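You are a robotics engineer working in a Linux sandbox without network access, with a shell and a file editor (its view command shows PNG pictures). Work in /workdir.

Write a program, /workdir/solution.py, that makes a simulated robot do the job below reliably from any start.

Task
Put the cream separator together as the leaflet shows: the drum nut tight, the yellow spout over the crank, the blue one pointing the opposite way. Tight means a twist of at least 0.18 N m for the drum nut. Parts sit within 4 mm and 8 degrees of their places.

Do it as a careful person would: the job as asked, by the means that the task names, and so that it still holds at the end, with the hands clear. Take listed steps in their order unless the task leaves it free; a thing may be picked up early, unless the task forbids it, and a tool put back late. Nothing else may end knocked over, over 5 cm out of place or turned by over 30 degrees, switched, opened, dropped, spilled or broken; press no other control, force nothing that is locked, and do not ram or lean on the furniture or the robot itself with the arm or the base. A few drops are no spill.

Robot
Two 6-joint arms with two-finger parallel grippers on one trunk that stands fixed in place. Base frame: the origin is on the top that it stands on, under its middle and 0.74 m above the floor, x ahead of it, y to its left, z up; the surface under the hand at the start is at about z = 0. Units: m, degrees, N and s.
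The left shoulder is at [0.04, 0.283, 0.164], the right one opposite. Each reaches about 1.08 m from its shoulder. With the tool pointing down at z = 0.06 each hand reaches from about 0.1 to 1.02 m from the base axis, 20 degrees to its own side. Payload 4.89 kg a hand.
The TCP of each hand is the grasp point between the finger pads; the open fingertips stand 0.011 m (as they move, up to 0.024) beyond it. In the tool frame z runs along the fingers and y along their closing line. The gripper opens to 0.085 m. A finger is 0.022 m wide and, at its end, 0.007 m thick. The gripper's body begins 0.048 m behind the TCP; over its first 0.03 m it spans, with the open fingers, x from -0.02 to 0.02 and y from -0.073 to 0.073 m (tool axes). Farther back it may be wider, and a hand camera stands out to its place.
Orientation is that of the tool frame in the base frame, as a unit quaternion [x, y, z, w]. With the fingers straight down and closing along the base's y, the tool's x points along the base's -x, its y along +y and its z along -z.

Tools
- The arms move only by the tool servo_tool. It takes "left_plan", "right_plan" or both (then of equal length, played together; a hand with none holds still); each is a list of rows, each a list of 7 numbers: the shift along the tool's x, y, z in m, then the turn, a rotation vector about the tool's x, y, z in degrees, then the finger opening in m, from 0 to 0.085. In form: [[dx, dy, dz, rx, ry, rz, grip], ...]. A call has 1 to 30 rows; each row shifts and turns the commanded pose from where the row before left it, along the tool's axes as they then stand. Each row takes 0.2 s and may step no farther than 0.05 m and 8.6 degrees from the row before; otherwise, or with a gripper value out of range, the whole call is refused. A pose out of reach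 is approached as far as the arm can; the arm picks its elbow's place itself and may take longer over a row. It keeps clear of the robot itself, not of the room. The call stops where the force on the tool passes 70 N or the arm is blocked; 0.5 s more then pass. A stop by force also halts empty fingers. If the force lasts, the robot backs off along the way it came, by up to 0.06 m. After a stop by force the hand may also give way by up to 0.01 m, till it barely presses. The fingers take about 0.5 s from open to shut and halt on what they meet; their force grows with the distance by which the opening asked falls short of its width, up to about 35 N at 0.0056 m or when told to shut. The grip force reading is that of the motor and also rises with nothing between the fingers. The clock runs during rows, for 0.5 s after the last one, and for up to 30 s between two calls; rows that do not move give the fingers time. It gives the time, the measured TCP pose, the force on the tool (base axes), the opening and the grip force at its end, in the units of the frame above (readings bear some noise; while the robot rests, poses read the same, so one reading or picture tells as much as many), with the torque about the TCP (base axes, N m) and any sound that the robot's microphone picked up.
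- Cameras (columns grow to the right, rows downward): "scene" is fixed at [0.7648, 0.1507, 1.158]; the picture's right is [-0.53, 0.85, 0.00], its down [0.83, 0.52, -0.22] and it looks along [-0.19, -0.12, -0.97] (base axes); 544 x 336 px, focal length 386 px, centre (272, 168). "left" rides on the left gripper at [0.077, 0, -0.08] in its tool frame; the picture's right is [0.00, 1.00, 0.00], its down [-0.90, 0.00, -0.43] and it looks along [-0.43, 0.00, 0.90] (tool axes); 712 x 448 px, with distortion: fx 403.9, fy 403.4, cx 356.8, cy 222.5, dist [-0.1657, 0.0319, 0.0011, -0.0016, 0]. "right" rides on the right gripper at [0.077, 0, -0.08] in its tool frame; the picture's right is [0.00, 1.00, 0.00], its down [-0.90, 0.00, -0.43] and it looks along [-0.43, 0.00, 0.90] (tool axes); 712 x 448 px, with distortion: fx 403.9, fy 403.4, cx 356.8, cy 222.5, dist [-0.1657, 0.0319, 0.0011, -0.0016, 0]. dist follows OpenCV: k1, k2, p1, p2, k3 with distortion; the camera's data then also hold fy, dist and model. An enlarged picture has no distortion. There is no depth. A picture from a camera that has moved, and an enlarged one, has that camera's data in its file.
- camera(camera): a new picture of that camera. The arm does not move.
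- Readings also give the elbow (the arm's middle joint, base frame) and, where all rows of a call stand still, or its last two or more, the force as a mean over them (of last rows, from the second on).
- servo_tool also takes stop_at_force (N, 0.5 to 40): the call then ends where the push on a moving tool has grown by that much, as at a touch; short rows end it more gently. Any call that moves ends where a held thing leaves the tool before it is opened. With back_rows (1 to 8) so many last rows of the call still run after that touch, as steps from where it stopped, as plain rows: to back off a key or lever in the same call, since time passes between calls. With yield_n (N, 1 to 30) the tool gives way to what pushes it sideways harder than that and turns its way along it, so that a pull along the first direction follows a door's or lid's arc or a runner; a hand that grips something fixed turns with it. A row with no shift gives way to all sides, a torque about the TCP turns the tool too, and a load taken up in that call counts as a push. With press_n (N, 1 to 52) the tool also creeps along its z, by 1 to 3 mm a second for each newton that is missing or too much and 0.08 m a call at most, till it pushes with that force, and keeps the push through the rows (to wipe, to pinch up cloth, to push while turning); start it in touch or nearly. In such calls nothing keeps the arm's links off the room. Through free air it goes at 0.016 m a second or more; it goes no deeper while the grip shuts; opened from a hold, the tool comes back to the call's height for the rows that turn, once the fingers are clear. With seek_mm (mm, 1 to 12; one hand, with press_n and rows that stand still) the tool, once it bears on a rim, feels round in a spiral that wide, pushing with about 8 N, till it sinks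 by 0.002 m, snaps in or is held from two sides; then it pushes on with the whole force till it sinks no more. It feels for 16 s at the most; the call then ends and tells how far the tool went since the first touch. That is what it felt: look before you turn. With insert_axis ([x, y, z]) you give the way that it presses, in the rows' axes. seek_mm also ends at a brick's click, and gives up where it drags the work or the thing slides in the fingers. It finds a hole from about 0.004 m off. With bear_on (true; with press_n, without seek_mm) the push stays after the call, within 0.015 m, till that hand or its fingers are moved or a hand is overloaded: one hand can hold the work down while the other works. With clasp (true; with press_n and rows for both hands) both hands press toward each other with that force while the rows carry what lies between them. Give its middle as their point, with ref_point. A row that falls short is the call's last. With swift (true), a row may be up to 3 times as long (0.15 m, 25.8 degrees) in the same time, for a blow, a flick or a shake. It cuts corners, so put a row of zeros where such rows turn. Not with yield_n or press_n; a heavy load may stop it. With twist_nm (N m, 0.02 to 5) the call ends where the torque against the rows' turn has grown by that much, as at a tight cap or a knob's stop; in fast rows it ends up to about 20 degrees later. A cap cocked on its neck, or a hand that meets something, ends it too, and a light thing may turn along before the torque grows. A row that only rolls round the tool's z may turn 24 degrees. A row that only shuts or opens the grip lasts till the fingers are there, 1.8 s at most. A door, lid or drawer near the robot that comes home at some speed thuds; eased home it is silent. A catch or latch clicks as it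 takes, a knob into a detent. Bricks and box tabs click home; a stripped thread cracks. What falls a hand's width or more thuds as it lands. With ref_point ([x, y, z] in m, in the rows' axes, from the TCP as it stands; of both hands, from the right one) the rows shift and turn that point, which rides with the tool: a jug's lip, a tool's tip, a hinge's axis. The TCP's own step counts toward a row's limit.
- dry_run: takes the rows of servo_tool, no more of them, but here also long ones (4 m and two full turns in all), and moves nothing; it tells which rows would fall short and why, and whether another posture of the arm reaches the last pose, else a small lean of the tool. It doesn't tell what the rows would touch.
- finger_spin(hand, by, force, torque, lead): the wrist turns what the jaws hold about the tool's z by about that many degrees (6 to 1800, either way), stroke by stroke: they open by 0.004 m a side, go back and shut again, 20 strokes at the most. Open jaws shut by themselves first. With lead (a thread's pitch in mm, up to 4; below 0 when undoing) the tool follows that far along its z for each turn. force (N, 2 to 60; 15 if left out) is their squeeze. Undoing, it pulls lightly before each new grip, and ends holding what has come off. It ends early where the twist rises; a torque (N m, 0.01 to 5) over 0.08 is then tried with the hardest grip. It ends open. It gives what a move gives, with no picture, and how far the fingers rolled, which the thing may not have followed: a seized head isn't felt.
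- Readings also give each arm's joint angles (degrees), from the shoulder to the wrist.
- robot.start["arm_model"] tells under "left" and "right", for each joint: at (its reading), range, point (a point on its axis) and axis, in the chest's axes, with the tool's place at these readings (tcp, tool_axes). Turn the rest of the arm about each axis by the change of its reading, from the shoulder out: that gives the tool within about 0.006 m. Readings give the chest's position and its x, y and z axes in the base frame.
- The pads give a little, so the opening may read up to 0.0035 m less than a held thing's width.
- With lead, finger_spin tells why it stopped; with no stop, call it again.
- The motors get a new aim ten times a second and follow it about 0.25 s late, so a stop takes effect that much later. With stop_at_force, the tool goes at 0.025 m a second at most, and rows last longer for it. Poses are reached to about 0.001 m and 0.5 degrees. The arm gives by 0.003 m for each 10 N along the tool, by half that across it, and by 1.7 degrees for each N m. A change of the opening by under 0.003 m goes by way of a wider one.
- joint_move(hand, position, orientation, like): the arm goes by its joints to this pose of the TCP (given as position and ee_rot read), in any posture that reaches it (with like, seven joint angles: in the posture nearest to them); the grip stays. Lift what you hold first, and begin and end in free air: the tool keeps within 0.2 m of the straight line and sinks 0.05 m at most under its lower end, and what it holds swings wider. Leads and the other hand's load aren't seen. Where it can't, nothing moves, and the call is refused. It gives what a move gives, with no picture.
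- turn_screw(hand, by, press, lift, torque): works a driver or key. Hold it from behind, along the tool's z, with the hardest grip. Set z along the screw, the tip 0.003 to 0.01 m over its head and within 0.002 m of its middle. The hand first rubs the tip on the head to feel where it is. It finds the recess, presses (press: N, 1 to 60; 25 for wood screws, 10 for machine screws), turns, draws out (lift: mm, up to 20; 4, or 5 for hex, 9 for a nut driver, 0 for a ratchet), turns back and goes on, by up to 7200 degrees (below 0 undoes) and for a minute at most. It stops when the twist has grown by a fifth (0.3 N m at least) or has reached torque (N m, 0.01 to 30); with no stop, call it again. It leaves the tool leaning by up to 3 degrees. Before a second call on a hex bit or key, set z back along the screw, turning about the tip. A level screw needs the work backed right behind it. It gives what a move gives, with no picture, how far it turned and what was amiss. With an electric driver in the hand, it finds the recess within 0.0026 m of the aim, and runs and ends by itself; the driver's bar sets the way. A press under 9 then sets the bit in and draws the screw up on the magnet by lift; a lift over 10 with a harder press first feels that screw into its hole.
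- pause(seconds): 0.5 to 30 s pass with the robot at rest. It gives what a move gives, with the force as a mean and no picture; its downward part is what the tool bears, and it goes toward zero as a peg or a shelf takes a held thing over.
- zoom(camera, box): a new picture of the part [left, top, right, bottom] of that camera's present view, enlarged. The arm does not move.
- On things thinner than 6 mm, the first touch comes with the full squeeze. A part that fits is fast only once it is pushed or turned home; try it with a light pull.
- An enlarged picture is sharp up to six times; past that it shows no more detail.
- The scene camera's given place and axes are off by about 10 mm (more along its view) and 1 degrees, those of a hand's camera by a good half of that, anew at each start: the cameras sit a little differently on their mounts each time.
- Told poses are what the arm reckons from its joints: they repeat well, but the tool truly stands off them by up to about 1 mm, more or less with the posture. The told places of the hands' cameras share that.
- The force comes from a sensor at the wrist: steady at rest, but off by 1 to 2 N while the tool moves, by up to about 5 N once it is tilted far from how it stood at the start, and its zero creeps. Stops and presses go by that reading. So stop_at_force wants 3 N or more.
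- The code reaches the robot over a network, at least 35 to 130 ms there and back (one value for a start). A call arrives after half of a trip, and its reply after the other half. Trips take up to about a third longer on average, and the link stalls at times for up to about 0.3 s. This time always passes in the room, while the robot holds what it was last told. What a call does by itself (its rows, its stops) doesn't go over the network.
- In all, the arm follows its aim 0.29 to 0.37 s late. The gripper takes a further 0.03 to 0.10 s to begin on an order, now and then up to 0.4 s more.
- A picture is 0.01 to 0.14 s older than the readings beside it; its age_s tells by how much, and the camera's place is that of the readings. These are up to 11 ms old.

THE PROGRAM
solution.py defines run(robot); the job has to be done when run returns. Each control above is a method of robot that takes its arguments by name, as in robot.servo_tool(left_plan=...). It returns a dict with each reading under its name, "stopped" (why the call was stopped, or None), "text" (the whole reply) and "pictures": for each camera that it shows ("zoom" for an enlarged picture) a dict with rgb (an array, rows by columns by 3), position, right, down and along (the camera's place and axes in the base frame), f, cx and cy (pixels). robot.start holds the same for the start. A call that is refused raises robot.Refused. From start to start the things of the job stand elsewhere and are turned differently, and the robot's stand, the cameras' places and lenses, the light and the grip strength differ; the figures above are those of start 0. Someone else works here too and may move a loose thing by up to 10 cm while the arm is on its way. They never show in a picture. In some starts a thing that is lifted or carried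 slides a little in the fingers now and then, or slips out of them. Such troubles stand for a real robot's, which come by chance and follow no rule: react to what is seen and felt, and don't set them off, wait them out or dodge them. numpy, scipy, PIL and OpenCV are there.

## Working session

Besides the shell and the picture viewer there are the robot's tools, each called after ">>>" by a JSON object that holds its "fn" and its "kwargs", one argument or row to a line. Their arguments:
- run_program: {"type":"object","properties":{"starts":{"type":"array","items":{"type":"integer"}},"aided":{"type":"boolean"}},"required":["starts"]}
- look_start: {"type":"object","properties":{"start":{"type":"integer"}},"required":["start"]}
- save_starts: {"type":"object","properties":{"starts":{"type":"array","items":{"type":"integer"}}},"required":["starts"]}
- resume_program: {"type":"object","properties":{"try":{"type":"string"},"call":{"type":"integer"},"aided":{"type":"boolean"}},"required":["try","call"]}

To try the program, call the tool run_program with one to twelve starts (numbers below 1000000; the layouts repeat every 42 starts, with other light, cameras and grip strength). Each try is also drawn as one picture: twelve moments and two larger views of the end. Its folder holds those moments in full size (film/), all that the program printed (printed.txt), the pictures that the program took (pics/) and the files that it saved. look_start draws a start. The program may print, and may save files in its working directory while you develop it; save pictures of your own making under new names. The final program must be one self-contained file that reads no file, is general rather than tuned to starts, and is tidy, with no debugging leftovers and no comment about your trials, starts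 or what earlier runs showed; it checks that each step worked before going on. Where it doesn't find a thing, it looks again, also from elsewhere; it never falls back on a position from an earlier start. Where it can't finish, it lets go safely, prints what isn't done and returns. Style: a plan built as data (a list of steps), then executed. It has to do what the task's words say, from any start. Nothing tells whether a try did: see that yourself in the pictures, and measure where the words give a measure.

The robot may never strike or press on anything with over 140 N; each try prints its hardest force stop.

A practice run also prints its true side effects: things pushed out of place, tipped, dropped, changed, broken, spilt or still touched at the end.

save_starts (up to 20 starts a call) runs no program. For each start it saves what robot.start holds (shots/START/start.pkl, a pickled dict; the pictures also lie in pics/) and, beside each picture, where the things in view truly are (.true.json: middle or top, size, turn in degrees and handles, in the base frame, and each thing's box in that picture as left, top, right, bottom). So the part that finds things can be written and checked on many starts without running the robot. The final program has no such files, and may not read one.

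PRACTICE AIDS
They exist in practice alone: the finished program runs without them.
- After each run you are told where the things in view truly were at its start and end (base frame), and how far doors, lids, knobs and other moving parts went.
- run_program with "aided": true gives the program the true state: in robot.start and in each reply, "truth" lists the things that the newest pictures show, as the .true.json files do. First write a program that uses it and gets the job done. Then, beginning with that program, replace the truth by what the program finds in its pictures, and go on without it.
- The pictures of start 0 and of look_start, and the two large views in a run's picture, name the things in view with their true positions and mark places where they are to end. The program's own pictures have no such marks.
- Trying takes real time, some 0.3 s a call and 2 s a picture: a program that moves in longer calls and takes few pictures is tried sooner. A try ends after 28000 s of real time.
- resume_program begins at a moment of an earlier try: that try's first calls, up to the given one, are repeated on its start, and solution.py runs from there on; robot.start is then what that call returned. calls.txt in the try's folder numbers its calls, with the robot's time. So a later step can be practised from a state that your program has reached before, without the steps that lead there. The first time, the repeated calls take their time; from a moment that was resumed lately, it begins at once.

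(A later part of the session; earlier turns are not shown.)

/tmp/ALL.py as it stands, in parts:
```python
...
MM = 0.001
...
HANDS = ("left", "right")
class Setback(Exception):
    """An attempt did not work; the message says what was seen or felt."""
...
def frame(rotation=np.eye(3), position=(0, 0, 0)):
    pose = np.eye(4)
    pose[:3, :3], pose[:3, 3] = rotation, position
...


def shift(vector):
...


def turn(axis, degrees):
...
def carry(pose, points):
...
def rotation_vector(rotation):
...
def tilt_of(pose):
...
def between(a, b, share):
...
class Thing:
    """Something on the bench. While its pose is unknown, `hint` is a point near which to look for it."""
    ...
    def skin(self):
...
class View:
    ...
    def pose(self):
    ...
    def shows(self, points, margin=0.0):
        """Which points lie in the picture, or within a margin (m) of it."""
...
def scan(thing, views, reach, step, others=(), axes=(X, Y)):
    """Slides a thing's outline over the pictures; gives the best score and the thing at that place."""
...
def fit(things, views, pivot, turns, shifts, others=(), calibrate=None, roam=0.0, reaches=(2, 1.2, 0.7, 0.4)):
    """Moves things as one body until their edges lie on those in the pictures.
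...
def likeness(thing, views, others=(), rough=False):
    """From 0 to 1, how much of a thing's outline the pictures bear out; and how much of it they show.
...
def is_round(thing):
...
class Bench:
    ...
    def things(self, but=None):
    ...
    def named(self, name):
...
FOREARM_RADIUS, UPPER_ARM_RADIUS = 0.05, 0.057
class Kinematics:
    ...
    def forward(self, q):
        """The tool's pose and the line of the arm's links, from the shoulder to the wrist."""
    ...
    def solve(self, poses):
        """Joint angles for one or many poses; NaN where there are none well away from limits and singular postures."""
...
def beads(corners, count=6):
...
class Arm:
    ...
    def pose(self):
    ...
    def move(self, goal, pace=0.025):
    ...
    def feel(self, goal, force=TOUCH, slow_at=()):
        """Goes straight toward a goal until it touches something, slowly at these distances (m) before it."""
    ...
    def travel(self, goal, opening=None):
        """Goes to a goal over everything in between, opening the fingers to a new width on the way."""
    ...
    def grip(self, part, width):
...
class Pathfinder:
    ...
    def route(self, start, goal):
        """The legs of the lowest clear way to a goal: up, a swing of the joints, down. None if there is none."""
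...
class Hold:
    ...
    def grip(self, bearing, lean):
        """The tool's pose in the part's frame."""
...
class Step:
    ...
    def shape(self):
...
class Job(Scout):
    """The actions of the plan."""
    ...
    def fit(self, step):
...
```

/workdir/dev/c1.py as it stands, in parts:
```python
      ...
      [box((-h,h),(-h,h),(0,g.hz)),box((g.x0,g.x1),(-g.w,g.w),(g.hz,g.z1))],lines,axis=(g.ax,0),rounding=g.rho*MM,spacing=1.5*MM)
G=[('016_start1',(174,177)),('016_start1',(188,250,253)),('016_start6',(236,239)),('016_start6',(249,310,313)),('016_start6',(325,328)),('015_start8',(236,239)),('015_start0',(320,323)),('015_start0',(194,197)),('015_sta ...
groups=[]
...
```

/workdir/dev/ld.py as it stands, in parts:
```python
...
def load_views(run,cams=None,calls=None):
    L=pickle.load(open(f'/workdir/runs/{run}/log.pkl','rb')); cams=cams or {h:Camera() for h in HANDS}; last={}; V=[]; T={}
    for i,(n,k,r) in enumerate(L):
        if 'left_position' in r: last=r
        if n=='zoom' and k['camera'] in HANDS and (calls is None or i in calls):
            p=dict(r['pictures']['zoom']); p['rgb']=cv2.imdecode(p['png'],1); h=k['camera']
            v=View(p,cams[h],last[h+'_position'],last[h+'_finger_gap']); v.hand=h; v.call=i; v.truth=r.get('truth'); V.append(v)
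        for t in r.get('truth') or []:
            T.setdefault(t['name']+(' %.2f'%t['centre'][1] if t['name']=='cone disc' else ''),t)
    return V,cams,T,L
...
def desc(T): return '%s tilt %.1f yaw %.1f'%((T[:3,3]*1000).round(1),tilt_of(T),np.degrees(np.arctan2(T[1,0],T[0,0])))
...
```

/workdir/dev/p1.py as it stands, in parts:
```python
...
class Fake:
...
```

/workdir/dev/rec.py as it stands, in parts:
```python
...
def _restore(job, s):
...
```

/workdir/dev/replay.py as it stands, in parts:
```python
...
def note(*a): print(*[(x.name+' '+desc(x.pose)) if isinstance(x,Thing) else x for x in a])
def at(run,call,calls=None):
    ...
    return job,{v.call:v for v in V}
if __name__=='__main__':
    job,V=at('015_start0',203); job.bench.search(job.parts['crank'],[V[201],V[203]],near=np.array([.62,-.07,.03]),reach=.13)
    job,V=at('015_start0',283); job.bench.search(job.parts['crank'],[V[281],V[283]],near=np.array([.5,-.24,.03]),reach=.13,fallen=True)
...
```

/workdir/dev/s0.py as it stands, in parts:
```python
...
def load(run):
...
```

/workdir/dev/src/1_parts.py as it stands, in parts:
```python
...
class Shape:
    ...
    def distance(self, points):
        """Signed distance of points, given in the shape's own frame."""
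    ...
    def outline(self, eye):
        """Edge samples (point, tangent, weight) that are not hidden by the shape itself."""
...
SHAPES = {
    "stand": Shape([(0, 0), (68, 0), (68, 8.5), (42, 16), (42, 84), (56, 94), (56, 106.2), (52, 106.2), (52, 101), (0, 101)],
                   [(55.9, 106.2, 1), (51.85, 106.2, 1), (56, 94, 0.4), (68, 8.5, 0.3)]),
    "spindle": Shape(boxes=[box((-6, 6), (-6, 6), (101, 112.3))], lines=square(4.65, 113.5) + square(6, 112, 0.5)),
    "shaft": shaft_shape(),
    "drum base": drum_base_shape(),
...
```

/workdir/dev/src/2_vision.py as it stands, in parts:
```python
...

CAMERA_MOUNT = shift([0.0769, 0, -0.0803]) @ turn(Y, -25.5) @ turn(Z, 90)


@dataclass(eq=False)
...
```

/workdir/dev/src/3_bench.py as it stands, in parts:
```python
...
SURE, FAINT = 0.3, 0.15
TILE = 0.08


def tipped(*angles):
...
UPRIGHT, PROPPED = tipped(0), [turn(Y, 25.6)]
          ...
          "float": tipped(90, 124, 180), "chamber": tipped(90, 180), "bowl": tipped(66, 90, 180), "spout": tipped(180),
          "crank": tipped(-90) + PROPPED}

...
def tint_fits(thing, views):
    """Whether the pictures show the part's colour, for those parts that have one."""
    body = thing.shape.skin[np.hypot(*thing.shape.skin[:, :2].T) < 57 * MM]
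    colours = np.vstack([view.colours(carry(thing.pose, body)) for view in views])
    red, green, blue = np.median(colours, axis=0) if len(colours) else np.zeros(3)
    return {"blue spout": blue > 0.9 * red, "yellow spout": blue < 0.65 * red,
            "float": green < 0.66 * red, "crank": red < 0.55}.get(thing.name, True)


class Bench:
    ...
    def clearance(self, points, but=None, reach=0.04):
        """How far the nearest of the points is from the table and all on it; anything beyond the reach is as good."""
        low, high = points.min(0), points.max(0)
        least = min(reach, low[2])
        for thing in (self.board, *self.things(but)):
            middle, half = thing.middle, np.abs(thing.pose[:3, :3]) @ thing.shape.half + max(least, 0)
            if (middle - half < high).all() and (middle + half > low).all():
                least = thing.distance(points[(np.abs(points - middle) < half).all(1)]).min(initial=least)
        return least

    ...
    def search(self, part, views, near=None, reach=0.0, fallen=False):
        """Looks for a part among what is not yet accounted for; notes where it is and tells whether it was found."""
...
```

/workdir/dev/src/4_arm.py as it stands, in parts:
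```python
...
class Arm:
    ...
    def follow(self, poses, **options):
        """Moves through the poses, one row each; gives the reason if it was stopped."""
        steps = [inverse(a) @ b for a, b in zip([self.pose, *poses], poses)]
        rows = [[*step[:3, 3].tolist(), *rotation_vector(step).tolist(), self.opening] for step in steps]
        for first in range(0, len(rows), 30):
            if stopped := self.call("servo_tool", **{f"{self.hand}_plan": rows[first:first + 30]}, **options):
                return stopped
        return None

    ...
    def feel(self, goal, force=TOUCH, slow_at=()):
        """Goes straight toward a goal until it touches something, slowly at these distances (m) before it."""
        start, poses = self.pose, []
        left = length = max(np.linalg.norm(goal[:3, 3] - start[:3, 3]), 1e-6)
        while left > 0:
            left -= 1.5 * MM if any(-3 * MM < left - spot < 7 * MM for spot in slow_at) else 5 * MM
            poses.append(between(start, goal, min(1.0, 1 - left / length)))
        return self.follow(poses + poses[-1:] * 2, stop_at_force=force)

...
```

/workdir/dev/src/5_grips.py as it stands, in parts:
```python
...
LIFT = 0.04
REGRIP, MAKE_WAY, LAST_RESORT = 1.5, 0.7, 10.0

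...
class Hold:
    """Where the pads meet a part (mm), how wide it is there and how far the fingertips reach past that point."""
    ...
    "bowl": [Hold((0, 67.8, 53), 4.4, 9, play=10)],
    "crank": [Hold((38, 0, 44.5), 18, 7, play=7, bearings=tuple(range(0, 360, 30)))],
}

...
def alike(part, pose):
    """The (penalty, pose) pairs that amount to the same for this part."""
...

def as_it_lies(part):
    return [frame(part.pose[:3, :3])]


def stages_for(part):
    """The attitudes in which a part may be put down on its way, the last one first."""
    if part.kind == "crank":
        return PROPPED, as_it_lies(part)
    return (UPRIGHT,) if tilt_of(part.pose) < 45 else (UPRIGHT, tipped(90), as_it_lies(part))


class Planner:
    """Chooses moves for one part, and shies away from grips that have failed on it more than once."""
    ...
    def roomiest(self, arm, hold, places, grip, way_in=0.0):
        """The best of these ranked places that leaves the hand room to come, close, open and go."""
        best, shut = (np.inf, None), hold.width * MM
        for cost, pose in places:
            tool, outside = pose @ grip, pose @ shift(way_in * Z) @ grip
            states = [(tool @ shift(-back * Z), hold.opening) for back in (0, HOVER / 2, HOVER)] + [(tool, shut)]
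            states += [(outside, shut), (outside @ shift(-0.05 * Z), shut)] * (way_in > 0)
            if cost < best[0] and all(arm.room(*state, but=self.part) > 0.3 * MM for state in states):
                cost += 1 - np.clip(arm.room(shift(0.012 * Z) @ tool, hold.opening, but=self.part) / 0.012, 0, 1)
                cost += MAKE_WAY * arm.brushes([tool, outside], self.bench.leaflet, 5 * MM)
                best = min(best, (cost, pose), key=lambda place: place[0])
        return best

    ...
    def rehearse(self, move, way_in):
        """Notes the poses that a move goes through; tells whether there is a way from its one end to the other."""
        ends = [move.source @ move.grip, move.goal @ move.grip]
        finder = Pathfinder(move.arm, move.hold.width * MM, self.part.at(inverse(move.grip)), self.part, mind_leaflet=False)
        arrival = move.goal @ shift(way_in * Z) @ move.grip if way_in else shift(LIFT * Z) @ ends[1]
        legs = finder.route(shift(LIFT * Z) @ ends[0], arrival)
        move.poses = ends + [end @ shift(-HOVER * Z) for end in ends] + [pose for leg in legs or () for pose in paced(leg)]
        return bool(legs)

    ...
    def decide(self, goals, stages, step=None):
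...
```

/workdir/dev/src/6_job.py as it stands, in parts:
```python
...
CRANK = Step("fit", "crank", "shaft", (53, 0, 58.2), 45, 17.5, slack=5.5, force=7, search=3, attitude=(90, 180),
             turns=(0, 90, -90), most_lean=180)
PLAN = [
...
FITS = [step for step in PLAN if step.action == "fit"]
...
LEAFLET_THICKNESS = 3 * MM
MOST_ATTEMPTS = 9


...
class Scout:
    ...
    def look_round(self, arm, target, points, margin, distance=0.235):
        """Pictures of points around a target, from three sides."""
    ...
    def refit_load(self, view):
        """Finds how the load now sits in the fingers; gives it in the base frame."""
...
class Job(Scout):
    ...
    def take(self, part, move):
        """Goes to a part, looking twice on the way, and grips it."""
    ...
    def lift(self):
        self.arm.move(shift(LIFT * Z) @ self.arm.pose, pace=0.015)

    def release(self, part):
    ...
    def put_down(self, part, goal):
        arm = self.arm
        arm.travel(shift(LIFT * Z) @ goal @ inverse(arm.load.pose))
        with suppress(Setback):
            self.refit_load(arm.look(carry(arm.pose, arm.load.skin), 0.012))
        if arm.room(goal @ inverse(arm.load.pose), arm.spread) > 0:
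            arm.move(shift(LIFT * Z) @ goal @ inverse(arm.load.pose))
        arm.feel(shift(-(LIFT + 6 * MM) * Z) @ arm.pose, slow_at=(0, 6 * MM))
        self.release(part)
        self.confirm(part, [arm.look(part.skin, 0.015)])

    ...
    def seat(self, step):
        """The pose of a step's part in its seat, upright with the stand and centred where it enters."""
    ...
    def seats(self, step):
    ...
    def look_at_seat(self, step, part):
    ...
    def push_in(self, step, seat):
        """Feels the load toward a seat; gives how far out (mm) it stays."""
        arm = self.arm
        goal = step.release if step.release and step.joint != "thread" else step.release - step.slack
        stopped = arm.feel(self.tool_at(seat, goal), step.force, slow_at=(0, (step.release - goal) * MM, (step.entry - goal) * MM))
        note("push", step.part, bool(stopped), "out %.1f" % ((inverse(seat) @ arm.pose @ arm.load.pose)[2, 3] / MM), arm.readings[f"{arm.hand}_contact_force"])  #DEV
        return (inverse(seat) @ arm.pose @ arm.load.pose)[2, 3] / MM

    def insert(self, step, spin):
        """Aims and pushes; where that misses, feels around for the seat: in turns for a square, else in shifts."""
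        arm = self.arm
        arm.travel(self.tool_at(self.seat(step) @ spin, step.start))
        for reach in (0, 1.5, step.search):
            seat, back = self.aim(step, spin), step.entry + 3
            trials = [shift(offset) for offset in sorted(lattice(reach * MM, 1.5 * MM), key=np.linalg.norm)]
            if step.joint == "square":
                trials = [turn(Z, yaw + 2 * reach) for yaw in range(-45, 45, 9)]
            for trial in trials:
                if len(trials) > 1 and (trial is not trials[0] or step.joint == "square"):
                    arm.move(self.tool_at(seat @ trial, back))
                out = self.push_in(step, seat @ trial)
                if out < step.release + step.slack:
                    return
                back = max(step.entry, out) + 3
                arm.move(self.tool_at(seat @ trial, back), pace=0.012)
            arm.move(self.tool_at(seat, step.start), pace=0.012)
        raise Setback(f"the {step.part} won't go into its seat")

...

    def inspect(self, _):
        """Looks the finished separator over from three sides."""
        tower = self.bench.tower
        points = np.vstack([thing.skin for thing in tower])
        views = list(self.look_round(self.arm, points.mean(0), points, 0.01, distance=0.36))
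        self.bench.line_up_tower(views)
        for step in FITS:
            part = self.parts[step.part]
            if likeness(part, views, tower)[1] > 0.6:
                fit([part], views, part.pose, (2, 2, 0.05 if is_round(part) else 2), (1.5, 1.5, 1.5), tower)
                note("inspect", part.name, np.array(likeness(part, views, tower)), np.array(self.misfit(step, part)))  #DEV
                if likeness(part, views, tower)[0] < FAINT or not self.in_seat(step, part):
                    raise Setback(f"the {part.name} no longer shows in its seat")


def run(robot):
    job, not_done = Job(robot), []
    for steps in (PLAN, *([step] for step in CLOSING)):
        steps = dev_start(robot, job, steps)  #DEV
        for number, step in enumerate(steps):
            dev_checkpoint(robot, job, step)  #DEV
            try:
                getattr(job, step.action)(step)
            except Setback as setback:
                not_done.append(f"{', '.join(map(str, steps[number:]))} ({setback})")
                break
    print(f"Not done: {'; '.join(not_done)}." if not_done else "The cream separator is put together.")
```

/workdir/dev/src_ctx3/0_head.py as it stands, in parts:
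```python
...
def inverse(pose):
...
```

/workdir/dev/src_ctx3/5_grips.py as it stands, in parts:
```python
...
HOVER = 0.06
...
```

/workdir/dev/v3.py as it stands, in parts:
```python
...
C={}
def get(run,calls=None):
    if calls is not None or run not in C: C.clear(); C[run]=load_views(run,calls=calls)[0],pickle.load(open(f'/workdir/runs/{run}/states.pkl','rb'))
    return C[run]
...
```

View /workdir/runs/016_start6/film.png

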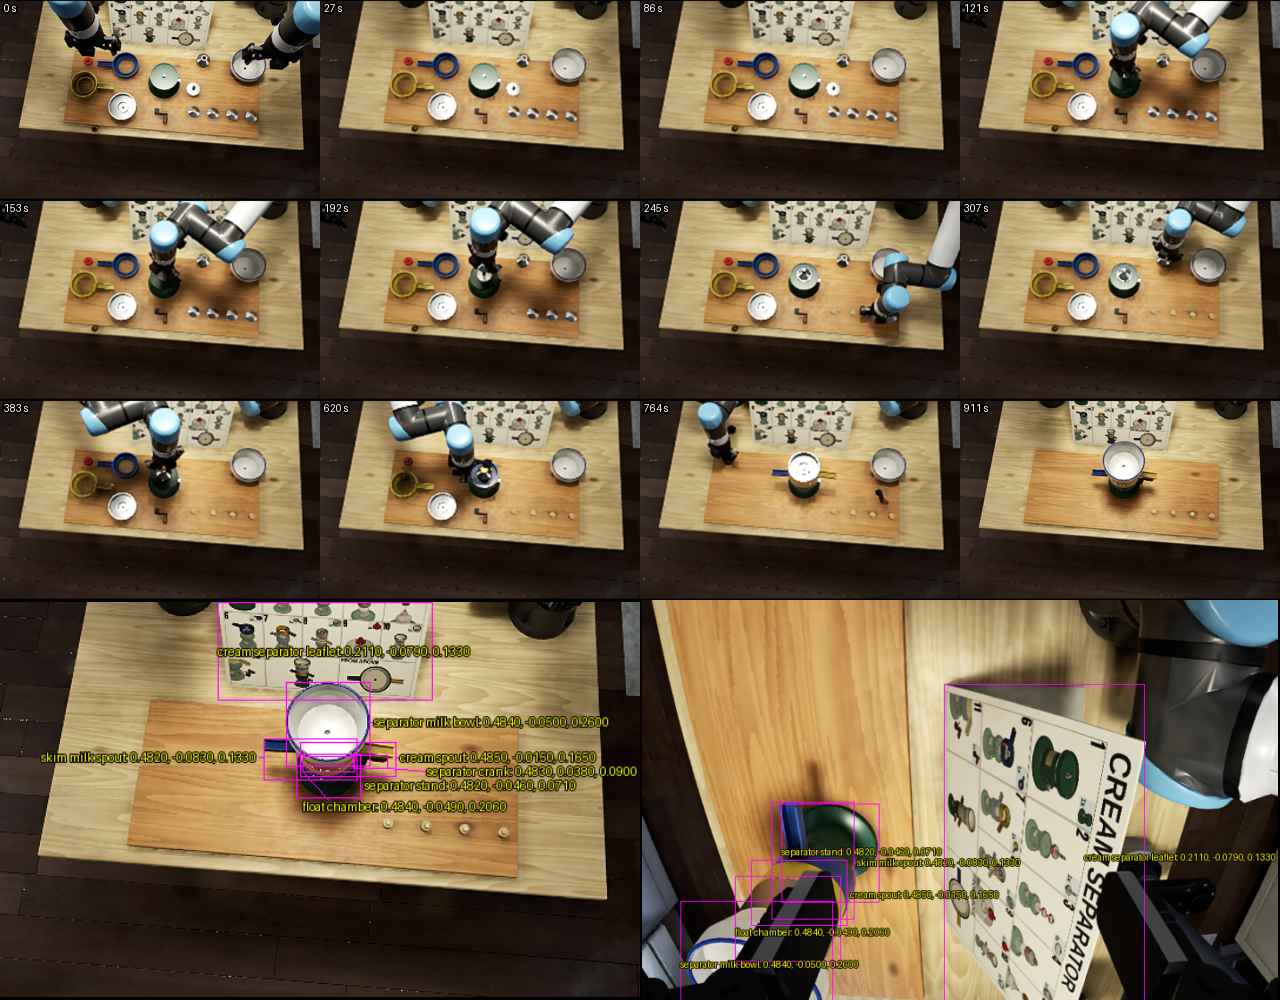

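```bash
cd /workdir; cat > /tmp/e.py <<'E'
exec(open('/workdir/dev/replay.py').read().split("if __name__=='__main__':\n    job")[0])
run='016_start1'
L=pickle.load(open(f'runs/{run}/log.pkl','rb'))
print([ (i,kw['camera'][0]) for i,(n,kw,r) in enumerate(L) if n=='zoom' and i>230])
for grp in (range(242,248),range(265,273),range(273,279),range(279,293),range(293,307),range(307,321)):
    job,V=at(run,264,list(grp)+[264]); T=job.bench.tower
    S=C[run][1]
    for v in V.values(): v.camera.mount=S[264]['arms'][HANDS.index(v.hand)][0]
    vs=[V[k] for k in grp if k in V]; out=[]
    for n in ('stand','blue spout','yellow spout','chamber','bowl'):
        p=job.bench.named(n); w=[v for v in vs if v.shows(p.middle,0.03) and not (n=='bowl' and v.call==242)]
        if not w: continue
        for _ in range(2): fit([p],w,p.pose,(2,2,.05 if is_round(p) else 2),(3,3,1),T,reaches=(5,3.5,2,1.2,.7,.4))
        out.append('%s %s t%.1f (%.2f/%.1f)'%(n[:5],(p.pose[:3,3]*1000).round(1),tilt_of(p.pose),*likeness(p,w,T)))
    print(grp,*out)
for i in range(243,266):
    n,kw,r=L[i]
    if n!='zoom': h='left' if 'left_plan' in kw else 'right'; print(i,h,np.array(r[h+'_position'])*1000,r[h+'_contact_force'],r[h+'_finger_gap'],bool(r['stopped']))
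E
python3 /tmp/e.py
```

```text
[(232, 'r'), (235, 'l'), (238, 'l'), (242, 'l'), (247, 'l'), (250, 'r'), (253, 'r'), (259, 'r'), (264, 'r'), (268, 'r'), (270, 'r'), (272, 'r'), (274, 'r'), (276, 'r'), (278, 'r'), (281, 'l'), (282, 'l'), (284, 'l'), (285, 'l'), (288, 'r'), (289, 'r'), (291, 'r'), (292, 'r'), (295, 'l'), (296, 'l'), (298, 'l'), (299, 'l'), (302, 'r'), (303, 'r'), (305, 'r'), (306, 'r'), (309, 'l'), (310, 'l'), (312, 'l'), (313, 'l'), (316, 'r'), (317, 'r'), (319, 'r'), (320, 'r'), (331, 'l'), (332, 'r')]
range(242, 248) stand [431.9 -32.7  14.5] t0.9 (0.60/0.3) blue  [431.2 -31.1 114.8] t1.0 (0.64/0.6) yello [431.  -30.3 147.2] t1.4 (0.55/0.2) chamb [431.9 -31.5 178.6] t0.1 (0.15/0.0) bowl [431.9 -30.9 229.7] t0.1 (0.72/0.8)
range(265, 273) stand [431.3 -32.2  15.4] t1.3 (0.45/0.6) blue  [430.7 -30.7 114.7] t0.8 (0.14/0.0) yello [429.3 -37.  147.5] t0.3 (0.46/0.6) chamb [428.8 -36.6 178.5] t4.1 (0.18/0.1) bowl [428.1 -28.8 230.3] t5.0 (0.32/0.4)
range(273, 279) stand [431.4 -32.2  14.5] t1.1 (0.47/0.9) blue  [430.7 -33.5 114. ] t2.4 (0.51/0.4) yello [430.2 -35.1 146.2] t2.0 (0.49/0.5) chamb [429.8 -35.6 177.9] t1.8 (0.44/0.3) bowl [431.3 -28.5 230.6] t4.1 (0.29/0.6)
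range(279, 293) stand [431.5 -32.4  14.1] t0.8 (0.43/0.5) blue  [430.6 -32.5 115. ] t3.3 (0.52/0.5) yello [430.  -34.5 146.8] t2.3 (0.53/0.6) chamb [430.1 -36.1 178.7] t0.6 (0.45/0.4) bowl [429.4 -37.8 230.4] t0.6 (0.58/0.4)
range(293, 307) stand [431.9 -32.2  14.3] t0.8 (0.44/0.5) blue  [430.9 -32.7 114.8] t2.5 (0.50/0.5) yello [430.5 -34.3 146.7] t2.0 (0.48/0.5) chamb [430.7 -34.9 178.1] t1.0 (0.44/0.2)
range(307, 321) stand [431.3 -31.5  13.6] t1.5 (0.41/0.7) blue  [429.8 -34.5 114.6] t1.8 (0.48/0.4) yello [429.5 -35.1 147.1] t2.2 (0.47/0.8) chamb [430.1 -36.8 178.3] t0.3 (0.31/0.2) bowl [428.7 -32.2 228. ] t3.8 (0.35/1.2)
243 left [465.2  27.9 332.8] [-0.4, 0.2, -2.1] 0.0048 False
244 left [465.7  28.3 298.1] [-0.4, 0.3, -2.0] 0.0048 True
245 left [465.7  28.3 298.2] [-0.5, 0.4, 0.1] 0.0247 False
246 left [465.8  28.1 358.2] [-0.5, -0.3, -0.5] 0.0247 False
248 left [281.1 279.9 419.4] [0.1, 0.1, -0.1] 0.0852 False
249 right [ 463.2 -206.3  105.9] [-0.4, -1.2, 1.9] 0.0324 False
251 right [ 467.5 -200.8   94.2] [-0.1, -1.2, 2.0] 0.0324 False
252 right [ 490.4 -188.7   57.9] [-0.1, -0.8, 2.0] 0.0324 False
254 right [ 487.8 -189.8   57.7] [-0.1, -0.8, 2.0] 0.0324 False
255 right [ 487.7 -189.9   57.7] [-0.1, -0.9, 2.2] 0.0185 False
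256 right [ 487.8 -189.8   97.1] [-0.1, -0.6, -0.4] 0.0185 False
257 right [ 429.9 -242.2  281.7] [-2.2, 0.5, -0.3] 0.0185 False
258 right [ 429.6 -192.2  113. ] [-2.1, 0.0, -1.1] 0.0185 False
260 right [ 430.5 -190.   110.2] [-2.0, -0.2, -0.6] 0.0185 False
261 right [ 431.9 -143.2  111. ] [-1.8, 0.3, -1.0] 0.0185 True
262 right [ 431.9 -143.4  111. ] [-1.8, 0.3, -0.1] 0.0319 False
263 right [ 430.3 -202.   122.6] [-2.1, 0.7, -0.6] 0.0319 False
265 right [ 430.3 -202.   122.6] [-2.2, 0.7, -0.4] 0.0319 False
```

```bash
cd /workdir; cat > dev/near.py <<'E'
# near.py RUN first last : nearest approach of hand/load/forearm to each thing, along the commanded rows
exec(open('/workdir/dev/replay.py').read().split("if __name__=='__main__':\n    job")[0])
run,a,b=sys.argv[1],int(sys.argv[2]),int(sys.argv[3]); LIM=float(sys.argv[4]) if len(sys.argv)>4 else 20
L=pickle.load(open(f'runs/{run}/log.pkl','rb')); S=pickle.load(open(f'runs/{run}/states.pkl','rb')); job=Job(Fake(0)); last=None
for i,(n,kw,r) in enumerate(L):
    if n=='servo_tool' and a<=i<=b:
        h='left' if 'left_plan' in kw else 'right'; k=min([k for k in S if isinstance(k,int) and k>i] or [max(k for k in S if isinstance(k,int))]); _restore(job,S[k]); arm=job.arms[HANDS.index(h)]
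        T=frame(Rotation.from_quat(last[h+'_ee_rot']).as_matrix(),last[h+'_position']); l=S[k]['arms'][HANDS.index(h)][2]
        load=l and kw[h+'_plan'][0][6]==0 and Thing(l[0],SHAPES[l[1]],l[2]); best={}
        for j,row in enumerate(kw[h+'_plan']):
            T2=T@frame(Rotation.from_rotvec(row[3:6],degrees=True).as_matrix(),row[:3])
            for s in (.25,.5,.75,1):
                P=between(T,T2,s); q=arm.kinematics.solve(P); g=r[h+'_finger_gap']
                sets={'hand':(carry(P,arm.outline(min(g,.085),None)),0)}
                if load: sets['load']=(carry(P,load.skin),0)
                if not np.isnan(q[0]): sets['arm']=(beads([*arm.kinematics.forward(q)[1][2:],carry(P,-.125*Z)]),FOREARM_RADIUS)
                for w,(pts,rad) in sets.items():
                    for t in job.bench.things():
                        if np.linalg.norm(pts-t.middle,axis=1).min()<t.shape.radius+.08:
                            d=(t.distance(pts).min()-rad)*1000
                            if d<min(LIM,best.get((w,t.name),(99,))[0]): best[w,t.name]=(round(float(d),1),j)
            T=T2
        if best: print(i,h,len(kw[h+'_plan']),'stop' if 'stop_at_force' in kw else '',{' '.join(k):v for k,v in best.items()})
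    if 'left_position' in r: last=r
E
python3 dev/near.py 016_start1 246 272 25
```

```text
246 left 8  {'hand bowl': (8.5, 0)}
249 right 21  {'hand yellow spout': (1.8, 18)}
251 right 5  {'hand yellow spout': (1.0, 2), 'hand crank': (23.6, 2)}
252 right 14 stop {'hand yellow spout': (1.7, 2), 'hand crank': (6.8, 13), 'arm yellow spout': (18.2, 11)}
254 right 5 stop {'arm yellow spout': (18.7, 0)}
255 right 1  {'arm yellow spout': (19.8, 0)}
256 right 7  {'hand yellow spout': (-1.1, 3), 'arm yellow spout': (19.3, 1)}
257 right 30  {'hand yellow spout': (-1.3, 1), 'load yellow spout': (22.5, 17)}
258 right 11  {'load yellow spout': (24.0, 1)}
260 right 3  {'hand crank': (17.4, 0)}
261 right 20 stop {'hand crank': (-0.8, 16), 'hand shaft': (23.6, 17)}
262 right 1  {'hand crank': (5.8, 0)}
263 right 7  {'hand crank': (5.8, 1)}
```

```bash
cd /workdir; python3 dev/near.py 016_start6 208 355 7 | cut -c1-200; grep -n "seated\|load\|push" runs/016_start6/notes.txt | tail -22 | cut -c1-110
```

```text
212 right 14 stop {'hand blue spout': (6.0, 5)}
220 right 28 stop {'hand blue spout': (-0.2, 19)}
221 right 1  {'hand blue spout': (5.3, 0)}
222 right 7  {'hand blue spout': (5.5, 0)}
228 left 1  {'hand leaflet': (-1.4, 0)}
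229 left 11  {'hand leaflet': (-1.5, 0)}
238 left 14 stop {'hand crank': (6.8, 13)}
246 left 17 stop {'hand crank': (-6.8, 4)}
247 left 1  {'hand crank': (6.8, 0)}
248 left 8  {'hand crank': (6.8, 1)}
254 right 14 stop {'hand yellow spout': (5.8, 7)}
262 right 22 stop {'hand yellow spout': (-0.3, 21)}
263 right 1  {'hand yellow spout': (6.0, 0)}
264 right 7  {'hand yellow spout': (5.8, 0)}
269 right 14 stop {'hand chamber': (4.5, 11)}
276 right 18 stop {'hand chamber': (-1.6, 15)}
277 right 1  {'hand chamber': (3.8, 0)}
278 right 7  {'hand chamber': (5.5, 0)}
283 right 14 stop {'hand float': (1.3, 11)}
290 right 18 stop {'hand float': (-0.3, 13), 'hand chamber': (3.1, 17)}
291 right 1  {'hand chamber': (1.0, 0), 'hand float': (3.6, 0)}
292 right 7  {'hand chamber': (2.8, 0), 'hand float': (5.3, 0)}
305 left 16 stop {'hand bowl': (-0.1, 15)}
312 left 14 stop {'hand crank': (6.5, 5)}
327 left 14 stop {'hand crank': (6.5, 5)}
336 left 20 stop {'load shaft': (-5.5, 17), 'load stand': (5.5, 17)}
337 left 5  {'load shaft': (0.2, 0)}
338 left 7  {'load shaft': (4.5, 0)}
343 left 20 stop {'hand crank': (-0.5, 19)}
344 left 1  {'hand crank': (6.8, 0)}
345 left 7  {'hand crank': (6.5, 0)}
127:218 611s load blue spout [0.65] d[-0.2  0.1 -0. ] r[ 0.1  0.  -0.1]
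129:220 618s push blue spout True out 0.7 [0.3, 0.1, 0.8]
131:223 622s seated blue spout 0.64 d[-0.2  0.3  0.4] r[-0.   0.2  0.1]
138:244 686s load crank [0.52 0.47] d[-1.3 -0.2  2.2] r[ 0.  -3.8 -0.9]
145:260 717s load yellow spout [0.59] d[0.2 0.5 0.5] r[ 0.  -0.6  0.1]
147:262 724s push yellow spout True out -0.3 [-0.2, -0.1, 0.7]
149:265 727s seated yellow spout 0.66 d[-0.6 -0.  -0.5] r[-0.3  0.6 -0. ]
155:274 745s load chamber [0.65] d[ 0.1 -0.3  0.1] r[ 0.1  0.1 -0. ]
157:276 750s push chamber True out -0.3 [0.2, -0.2, 0.4]
159:279 754s seated chamber 0.72 d[-0.3 -0.4 -0.3] r[-0.3  0.5  0.1]
165:288 772s load float [0.58] d[-0.6  0.2  0.5] r[-0.3 -0.4  0. ]
167:290 778s push float False out 2.3 [0.5, 0.2, 0.2]
169:293 782s seated float 0.5 d[ 0.7 -0.2 -0.3] r[0.1 0.4 0. ]
175:303 801s load bowl [0.53 0.48] d[ 0.9  0.6 -1.2] r[-0.2  0.4  0.3]
177:305 806s push bowl True out 2.7 [0.2, 0.7, -1.7]
179:308 810s seated bowl 0.69 d[-2.4 -0.3  0.3] r[-0.3  0.2  0. ]
192:334 870s load crank [0.53 0.47] d[-0.7 -0.2  0.4] r[ 0.4 -1.3  0.3]
194:336 874s push crank True out 17.0 [1.9, 1.2, 4.6]
195:339 878s load crank [0.53 0.58] d[ 3.4 -0.2  0.7] r[ 0.   5.1 -1.2]
197:341 880s load crank [0.63] d[ 0.1  0.3 -0.8] r[-0.6 -0.5 -0.2]
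199:343 886s push crank True out -1.3 [2.6, -0.5, 4.8]
201:346 889s seated crank 0.45 d[-1.6  0.3  0.1] r[ 0.6  1.3 -0.3]
```

```bash
cd /workdir; python3 - <<'E'
def sub(p,*pairs):
    s=open(p).read()
    for a,b in pairs:
        assert s.count(a)==1,(p,a,s.count(a))
        s=s.replace(a,b)
    open(p,'w').write(s)
sub('dev/src/3_bench.py',
('''"crank": tipped(-90) + PROPPED}''','''"crank": tipped(-90) + PROPPED + [turn(Y, angle) for angle in (-137.3, -90, 90)]}'''),
('TILE = 0.08\n','TILE = 0.08\nBERTH = 7 * MM\n'),
('''        """How far the nearest of the points is from the table and all on it; anything beyond the reach is as good."""
''','''        """How far the nearest of the points is from the table and all on it; anything beyond the reach is as good.
        What stands out of the separator shifts at the lightest touch and gets a wider berth."""
'''),
('''            middle, half = thing.middle, np.abs(thing.pose[:3, :3]) @ thing.shape.half + max(least, 0)
            if (middle - half < high).all() and (middle + half > low).all():
                least = thing.distance(points[(np.abs(points - middle) < half).all(1)]).min(initial=least)
''','''            berth = BERTH * (thing in self.tower and thing.kind in ("spout", "bowl"))
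            middle, half = thing.middle, np.abs(thing.pose[:3, :3]) @ thing.shape.half + max(least, 0) + berth
            if (middle - half < high).all() and (middle + half > low).all():
                least = (thing.distance(points[(np.abs(points - middle) < half).all(1)]) - berth).min(initial=least)
'''))
sub('dev/src/5_grips.py',
('''            tool, outside = pose @ grip, pose @ shift(way_in * Z) @ grip
            states = [(tool @ shift(-back * Z), hold.opening) for back in (0, HOVER / 2, HOVER)] + [(tool, shut)]
            states += [(outside, shut), (outside @ shift(-0.05 * Z), shut)] * (way_in > 0)
''','''            tool, outside = pose @ grip, way_out(pose, way_in) @ grip
            states = [(tool @ shift(-back * Z), hold.opening) for back in (0, HOVER / 2, HOVER)]
            states += [(between(tool, outside, share), shut) for share in (0, 0.5, 1)]
            states += [(outside @ shift(-0.05 * Z), shut)] * (way_in > 0)
'''),
('''        arrival = move.goal @ shift(way_in * Z) @ move.grip if way_in else shift(LIFT * Z) @ ends[1]
        legs = finder.route(shift(LIFT * Z) @ ends[0], arrival)
''','''        legs = finder.route(way_out(move.source) @ move.grip, way_out(move.goal, way_in) @ move.grip)
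'''),
('''def as_it_lies(part):''','''def way_out(pose, way_in=0.0):
    """Where a part is when just clear of a place: back along its axis from a seat, else lifted."""
    return pose @ shift(way_in * Z) if way_in else shift(LIFT * Z) @ pose


def as_it_lies(part):'''),
('''    if part.kind == "crank":
        return PROPPED, as_it_lies(part)
''','''    if part.kind == "crank":
        on_its_side = abs(part.pose[2, 1]) > 0.9
        return PROPPED, as_it_lies(part) if on_its_side else tipped(90, -90)
'''))
s=open('dev/src/6_job.py').read()
a=s.index('    def inspect(self, _):'); b=s.index('def run(robot):')
s=s[:a]+'''    def look_over(self):
        """Looks at the finished separator from three sides; gives how far each part that shows is from its place."""
        tower, places = self.bench.tower, {}
        points = np.vstack([thing.skin for thing in tower])
        views = list(self.look_round(self.arm, points.mean(0), points, 0.01, distance=0.36))
        fit(tower, views, self.stand.pose, (0.05, 0.05, 1), (2, 2, 0.4), reaches=(2.5, 1.5, 0.8, 0.4), judged=1)
        for step in FITS:
            places[step.part] = self.seat(step)[:3, 3]
            self.parts[step.part].pose = frame(self.parts[step.part].pose[:3, :3], places[step.part])
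        offsets = {}
        for name, part in self.parts.items():
            if likeness(part, views, tower)[1] > 0.6:
                part.pose = scan(part, views, 8 * MM, 1 * MM, tower)[1].pose
                fit([part], views, part.pose, (1, 1, 0.05 if is_round(part) else 2), (1.5, 1.5, 1.5), tower)
                offsets[name] = part.pose[:3, 3] - places[name]
                note("inspect", name, np.array(likeness(part, views, tower)), offsets[name] / MM)  #DEV
                if likeness(part, views, tower)[0] < FAINT:
                    raise Setback(f"the {name} no longer shows in its seat")
        return offsets

    def nudge(self, part, way):
        """Takes hold of a part where it sits and slides it a little."""
        self.take(part, Planner(self.arms, self.bench, part).decide(alike(part, part.pose), ()))
        self.arm.feel(shift(way) @ self.arm.pose, slow_at=(0,))
        self.release(part)

    def inspect(self, _):
        """The play of the joints adds up toward the bowl; drawing that to the middle brings the rest along."""
        offsets = self.look_over()
        for _ in range(3):
            if np.linalg.norm(aside := offsets.get("bowl", 0) * (X + Y)) < 2 * MM:
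                break
            self.nudge(self.parts["bowl"], -aside)
            offsets = self.look_over()
        if astray := [name for name, offset in offsets.items() if np.linalg.norm(offset) > TOLERANCE]:
            raise Setback(f"not quite in place: {', '.join(astray)}")


'''+s[b:]
open('dev/src/6_job.py','w').write(s)
sub('dev/src/6_job.py',
('''        fit(tower, views, self.stand.pose, (0.05, 0.05, 1), (2, 2, 0.4), reaches=(2.5, 1.5, 0.8, 0.4), judged=1)
''','''        fit(tower[:3], views, self.stand.pose, (0.05, 0.05, 1), (2, 2, 0.4), tower[3:], reaches=(2.5, 1.5, 0.8, 0.4))
'''),
('MOST_ATTEMPTS = 9\n','TOLERANCE = 4 * MM\nMOST_ATTEMPTS = 9\n'),
('turns=(0, 90, -90), most_lean=180)','turns=(0, 90, -90), most_lean=180, joint="shaft")'),
('''                if out < step.release + step.slack:
                    return
                back = max(step.entry, out) + 3
''','''                if out < step.release + step.slack:
                    if step.joint != "shaft" or not self.has_swung(step):
                        return
                    break
                back = max(step.entry, out) + 3
'''),
('''    def insert(self, step, spin):''','''    def has_swung(self, step):
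        """Whether the load has given way by turning in the fingers, as one held off its axis does when it misses."""
        arm, before = self.arm, self.arm.load.pose
        try:
            self.refit_load(self.look_at_seat(step, arm.load.at(arm.pose @ before)))
            return np.linalg.norm(rotation_vector(inverse(before) @ arm.load.pose)) > 11
        except Setback:
            return True
        finally:
            arm.load.pose = before

    def insert(self, step, spin):'''),
('''        arm.travel(shift(LIFT * Z) @ goal @ inverse(arm.load.pose))
''','''        arm.travel(way_out(goal) @ inverse(arm.load.pose))
'''),
('''            arm.move(shift(LIFT * Z) @ goal @ inverse(arm.load.pose))
''','''            arm.move(way_out(goal) @ inverse(arm.load.pose))
'''),
('self.arm.move(shift(LIFT * Z) @ self.arm.pose, pace=0.015)','self.arm.move(way_out(self.arm.pose), pace=0.015)'))
E
cat > /tmp/e.py <<'E'
exec(open('/workdir/dev/replay.py').read().split("if __name__=='__main__':\n    job")[0])
for run,c0,cs in (('016_start6',352,range(347,353)),('015_start0',340,range(334,341))):
    job,V=at(run,c0,cs); job.look_round=lambda *a,**k:list(V.values()); job.look_over(); print(desc(job.stand.pose))
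job,V=at('016_start1',278); c=job.parts['crank']; t=time.time()
job.bench.search(c,[V[274],V[276]],near=np.array([.43,-.115,.03]),reach=.13,fallen=True); print(time.time()-t,c.middle)
P=Planner(job.arms,job.bench,c)
for k in range(5):
    t=time.time(); m=P.decide(job.seats(CRANK),stages_for(c),CRANK); print(time.time()-t); c.pose=m.goal
    if m.final: break
E
python3 /tmp/e.py
```

```text
inspect blue spout [0.56 0.66] [ 0.82 -1.12  1.31]
inspect yellow spout [0.44 0.6 ] [ 1.85 -1.25  0.89]
inspect bowl [0.64 2.63] [ 1.75 -2.05  1.27]
inspect crank [0.42 1.45] [ 0.5   2.09 -2.  ]
[481.5 -46.7  13.4] tilt 0.5 yaw 89.5
inspect blue spout [0.55 0.61] [ 1.08 -0.95 -0.67]
inspect yellow spout [0.59 0.68] [ 0.69 -0.75 -0.66]
inspect bowl [0.62 2.62] [ 2.13 -1.26  0.69]
inspect crank [0.37 1.38] [ 1.97  0.9  -1.07]
[495.  -58.7  15.1] tilt 0.1 yaw 90.9
search crank True 0.47 crank [ 428.4 -136.5   36. ] tilt 137.0 yaw -96.9
15.262611865997314 [ 0.42 -0.17  0.03]
move crank True right 12.74 d [-0.75 -0.43  0.5 ] to [430.3 -86.   71.8] tilt 90.2 yaw -0.4
23.607993841171265
```

```bash
cd /workdir; cat > dev/sub.py <<'E'
def sub(p,*pairs):
    p='/workdir/dev/src/'+p; s=open(p).read()
    for a,b in pairs:
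        assert s.count(a)==1,(p,a,s.count(a))
        s=s.replace(a,b)
    open(p,'w').write(s)
E
grep -n "0.05, 0.05" dev/src/*.py | cut -c1-170
python3 - <<'E'
exec(open('dev/sub.py').read())
sub('5_grips.py',('''        on_its_side = abs(part.pose[2, 1]) > 0.9
        return PROPPED, as_it_lies(part) if on_its_side else tipped(90, -90)
''','''        on_its_side = abs(part.pose[2, 1]) > 0.9
        return (PROPPED, as_it_lies(part)) if on_its_side else (PROPPED, tipped(90, -90), as_it_lies(part))
'''),('1.5, 0.7, 10.0','1.5, 0.7, 25.0'))
E
sed -i 's/(0\.05, 0\.05, \([0-9.]*\))/(*LEVEL, \1)/; s/(0\.02, 0\.02, \([0-9.]*\))/(*LEVEL, \1)/' dev/src/*.py
python3 - <<'E'
exec(open('dev/sub.py').read())
sub('2_vision.py',("@ turn(Z, 90)\n","@ turn(Z, 90)\nLEVEL = (0.001, 0.001)      # how unsure the tilt is of what stands flat\n"))
E
sed -i '2,3d' /tmp/e.py; python3 /tmp/e.py
```

```text
dev/src/2_vision.py:244:        fit([guess], views, shift(guess.pose[:3, 3]), (0.05, 0.05, 0.05), (20, 20, 0.3), calibrate=camera,
dev/src/3_bench.py:159:        fit(self.tower, views, self.tower[0].pose, (0.05, 0.05, 1), (2, 2, 0.4), reaches=(2.5, 1.5, 0.8, 0.4))
dev/src/4_arm.py:8:FOREARM_RADIUS, UPPER_ARM_RADIUS = 0.05, 0.057
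dev/src/6_job.py:138:        fit(self.bench.tower, views, self.stand.pose, (0.05, 0.05, 2), (0.5, 0.5, 0.2), reaches=(1, 0.7, 0.4))
dev/src/6_job.py:240:        touch_up(tower, view, centre, (0.05, 0.05, 0.15), 1.2, 0.4, [part], (2.5, 1.5, 0.8, 0.4))
dev/src/6_job.py:572:        fit(tower[:3], views, self.stand.pose, (0.05, 0.05, 1), (2, 2, 0.4), tower[3:], reaches=(2.5, 1.5, 0.8, 0.4))
search crank True 0.47 crank [ 428.4 -136.5   36. ] tilt 137.0 yaw -96.9
14.574464321136475 [ 0.42 -0.17  0.03]
move crank True right 27.74 d [-0.75 -0.43  0.5 ] to [430.3 -86.   71.8] tilt 90.2 yaw -0.4
24.33923316001892
```

```bash
cd /workdir; cat > /tmp/e.py <<'E'
exec(open('/workdir/dev/replay.py').read().split("if __name__=='__main__':\n    job")[0])
job,V=at('016_start1',278,[278]); c=job.parts['crank']; t=time.time()
c.pose=shift([.4284,-.1365,.036])@turn(Z,83.1)@turn(Y,-137.3); print(c.middle,c.skin[:,2].min())
P=Planner(job.arms,job.bench,c); ch=P.choose
def choose(s,g,step=None):
    t=time.time(); m=ch(s,g,step); print(len(s),len(g),bool(step),round(m.cost,2),m.arm and (m.arm.hand,m.grip[:3,2].round(2),desc(m.source),desc(m.goal)),'%.1fs'%(time.time()-t)); return m
P.choose=choose
m=P.decide(job.seats(CRANK),stages_for(c),CRANK)
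print(desc(job.bench.leaflet.pose))
E
python3 /tmp/e.py
```

```text
[ 0.42 -0.17  0.03] 0.01212298075361471
1 3 True 28.01 ('right', array([-0.75, -0.43,  0.5 ]), '[ 428.4 -136.5   36. ] tilt 137.3 yaw -96.9', '[430.3 -86.   71.8] tilt 90.2 yaw -0.4') 1.8s
48 3 True 2.44 ('right', array([-0.,  0., -1.]), '[ 548.8 -353.8   18.1] tilt 25.6 yaw 180.0', '[430.3 -86.   71.8] tilt 90.2 yaw -33.3') 1.7s
1 1 False inf None 0.3s
96 1 False 2.09 ('right', array([-0.  , -0.87, -0.5 ]), '[ 550.  -214.9   23.4] tilt 90.0 yaw -90.0', '[ 548.8 -353.8   18.1] tilt 25.6 yaw 180.0') 1.4s
1 1 False inf None 0.3s
48 1 False inf None 0.3s
95 1 False 2.09 ('right', array([-0.  , -0.87, -0.5 ]), '[ 549.4 -334.9   23.4] tilt 90.0 yaw -90.0', '[ 548.8 -353.8   18.1] tilt 25.6 yaw 180.0') 1.4s
1 1 False inf None 0.3s
48 1 False inf None 0.3s
94 1 False 2.11 ('right', array([-0.  , -0.87, -0.5 ]), '[ 554.7 -352.9   23.4] tilt 90.0 yaw -120.0', '[ 548.8 -353.8   18.1] tilt 25.6 yaw 180.0') 1.4s
1 1 False inf None 0.3s
48 1 False inf None 0.3s
47 3 True 2.46 ('right', array([-0.,  0., -1.]), '[ 544.8 -369.    18.1] tilt 25.6 yaw 150.0', '[430.3 -86.   71.8] tilt 90.2 yaw -33.3') 1.8s
1 1 False inf None 0.3s
96 1 False 2.37 ('right', array([-0.  , -0.87, -0.5 ]), '[ 550.  -214.9   23.4] tilt 90.0 yaw -90.0', '[ 544.8 -369.    18.1] tilt 25.6 yaw 150.0') 1.2s
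1 1 False inf None 0.3s
48 1 False inf None 0.3s
95 1 False 2.37 ('right', array([-0.  , -0.87, -0.5 ]), '[ 549.4 -334.9   23.4] tilt 90.0 yaw -90.0', '[ 544.8 -369.    18.1] tilt 25.6 yaw 150.0') 1.2s
1 1 False inf None 0.3s
48 1 False inf None 0.3s
94 1 False 2.38 ('right', array([-0.  , -0.87, -0.5 ]), '[ 554.7 -352.9   23.4] tilt 90.0 yaw -120.0', '[ 544.8 -369.    18.1] tilt 25.6 yaw 150.0') 1.2s
1 1 False inf None 0.3s
48 1 False inf None 0.3s
46 3 True 2.46 ('right', array([-0.,  0., -1.]), '[ 545.3 -218.6   18.1] tilt 25.6 yaw -150.0', '[430.3 -86.   71.8] tilt 90.2 yaw -33.3') 1.8s
1 1 False inf None 0.3s
96 1 False 2.02 ('right', array([-0.  , -0.87, -0.5 ]), '[ 550.  -214.9   23.4] tilt 90.0 yaw -90.0', '[ 545.3 -218.6   18.1] tilt 25.6 yaw -150.0') 1.0s
1 1 False inf None 0.3s
48 1 False inf None 0.3s
95 1 False 2.03 ('right', array([-0.  , -0.87, -0.5 ]), '[ 549.4 -334.9   23.4] tilt 90.0 yaw -90.0', '[ 545.3 -218.6   18.1] tilt 25.6 yaw -150.0') 1.0s
1 1 False inf None 0.3s
48 1 False inf None 0.3s
94 1 False 2.04 ('right', array([-0.  , -0.87, -0.5 ]), '[ 554.7 -352.9   23.4] tilt 90.0 yaw -120.0', '[ 545.3 -218.6   18.1] tilt 25.6 yaw -150.0') 1.0s
1 1 False inf None 0.3s
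48 1 False inf None 0.3s
move crank True right 28.01 d [-0.75 -0.43  0.5 ] to [430.3 -86.   71.8] tilt 90.2 yaw -0.4
[306.9  79.5   0.1] tilt 0.0 yaw 0.6
```

```bash
cd /workdir; python3 - <<'E'
exec(open('dev/sub.py').read())
sub('5_grips.py',('''    "crank": [Hold((38, 0, 44.5), 18, 7, play=7, bearings=tuple(range(0, 360, 30)))],
''','''    "crank": [Hold((38, 0, 44.5), 18, 7, play=7, bearings=tuple(range(0, 360, 30))),
              Hold((0, 0, 8), 18.8, 2.5, play=6, bearings=(90, 270), penalty=3.0)],
'''))
E
python3 /tmp/e.py | cut -c1-200
```

```text
[ 0.42 -0.17  0.03] 0.01212298075361471
1 3 True 28.01 ('right', array([-0.75, -0.43,  0.5 ]), '[ 428.4 -136.5   36. ] tilt 137.3 yaw -96.9', '[430.3 -86.   71.8] tilt 90.2 yaw -0.4') 2.1s
48 3 True 2.44 ('right', array([-0.,  0., -1.]), '[ 548.8 -353.8   18.1] tilt 25.6 yaw 180.0', '[430.3 -86.   71.8] tilt 90.2 yaw -33.3') 1.8s
1 1 False inf None 0.3s
96 1 False 2.09 ('right', array([-0.  , -0.87, -0.5 ]), '[ 550.  -214.9   23.4] tilt 90.0 yaw -90.0', '[ 548.8 -353.8   18.1] tilt 25.6 yaw 180.0') 1.5s
1 1 False inf None 0.4s
48 1 False inf None 0.4s
95 1 False 2.09 ('right', array([-0.  , -0.87, -0.5 ]), '[ 549.4 -334.9   23.4] tilt 90.0 yaw -90.0', '[ 548.8 -353.8   18.1] tilt 25.6 yaw 180.0') 1.5s
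1 1 False inf None 0.3s
48 1 False inf None 0.4s
94 1 False 2.11 ('right', array([-0.  , -0.87, -0.5 ]), '[ 554.7 -352.9   23.4] tilt 90.0 yaw -120.0', '[ 548.8 -353.8   18.1] tilt 25.6 yaw 180.0') 1.5s
1 1 False inf None 0.3s
48 1 False inf None 0.4s
47 3 True 2.46 ('right', array([-0.,  0., -1.]), '[ 544.8 -369.    18.1] tilt 25.6 yaw 150.0', '[430.3 -86.   71.8] tilt 90.2 yaw -33.3') 1.9s
1 1 False inf None 0.3s
96 1 False 2.37 ('right', array([-0.  , -0.87, -0.5 ]), '[ 550.  -214.9   23.4] tilt 90.0 yaw -90.0', '[ 544.8 -369.    18.1] tilt 25.6 yaw 150.0') 1.3s
1 1 False inf None 0.3s
48 1 False inf None 0.4s
95 1 False 2.37 ('right', array([-0.  , -0.87, -0.5 ]), '[ 549.4 -334.9   23.4] tilt 90.0 yaw -90.0', '[ 544.8 -369.    18.1] tilt 25.6 yaw 150.0') 1.3s
1 1 False inf None 0.3s
48 1 False inf None 0.4s
94 1 False 2.38 ('right', array([-0.  , -0.87, -0.5 ]), '[ 554.7 -352.9   23.4] tilt 90.0 yaw -120.0', '[ 544.8 -369.    18.1] tilt 25.6 yaw 150.0') 1.3s
1 1 False inf None 0.3s
48 1 False inf None 0.4s
46 3 True 2.46 ('right', array([-0.,  0., -1.]), '[ 545.3 -218.6   18.1] tilt 25.6 yaw -150.0', '[430.3 -86.   71.8] tilt 90.2 yaw -33.3') 1.9s
1 1 False inf None 0.3s
96 1 False 2.02 ('right', array([-0.  , -0.87, -0.5 ]), '[ 550.  -214.9   23.4] tilt 90.0 yaw -90.0', '[ 545.3 -218.6   18.1] tilt 25.6 yaw -150.0') 1.1s
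1 1 False inf None 0.3s
48 1 False inf None 0.4s
95 1 False 2.03 ('right', array([-0.  , -0.87, -0.5 ]), '[ 549.4 -334.9   23.4] tilt 90.0 yaw -90.0', '[ 545.3 -218.6   18.1] tilt 25.6 yaw -150.0') 1.1s
1 1 False inf None 0.3s
48 1 False inf None 0.4s
94 1 False 2.04 ('right', array([-0.  , -0.87, -0.5 ]), '[ 554.7 -352.9   23.4] tilt 90.0 yaw -120.0', '[ 545.3 -218.6   18.1] tilt 25.6 yaw -150.0') 1.0s
1 1 False inf None 0.3s
48 1 False inf None 0.4s
move crank True right 28.01 d [-0.75 -0.43  0.5 ] to [430.3 -86.   71.8] tilt 90.2 yaw -0.4
[306.9  79.5   0.1] tilt 0.0 yaw 0.6
```

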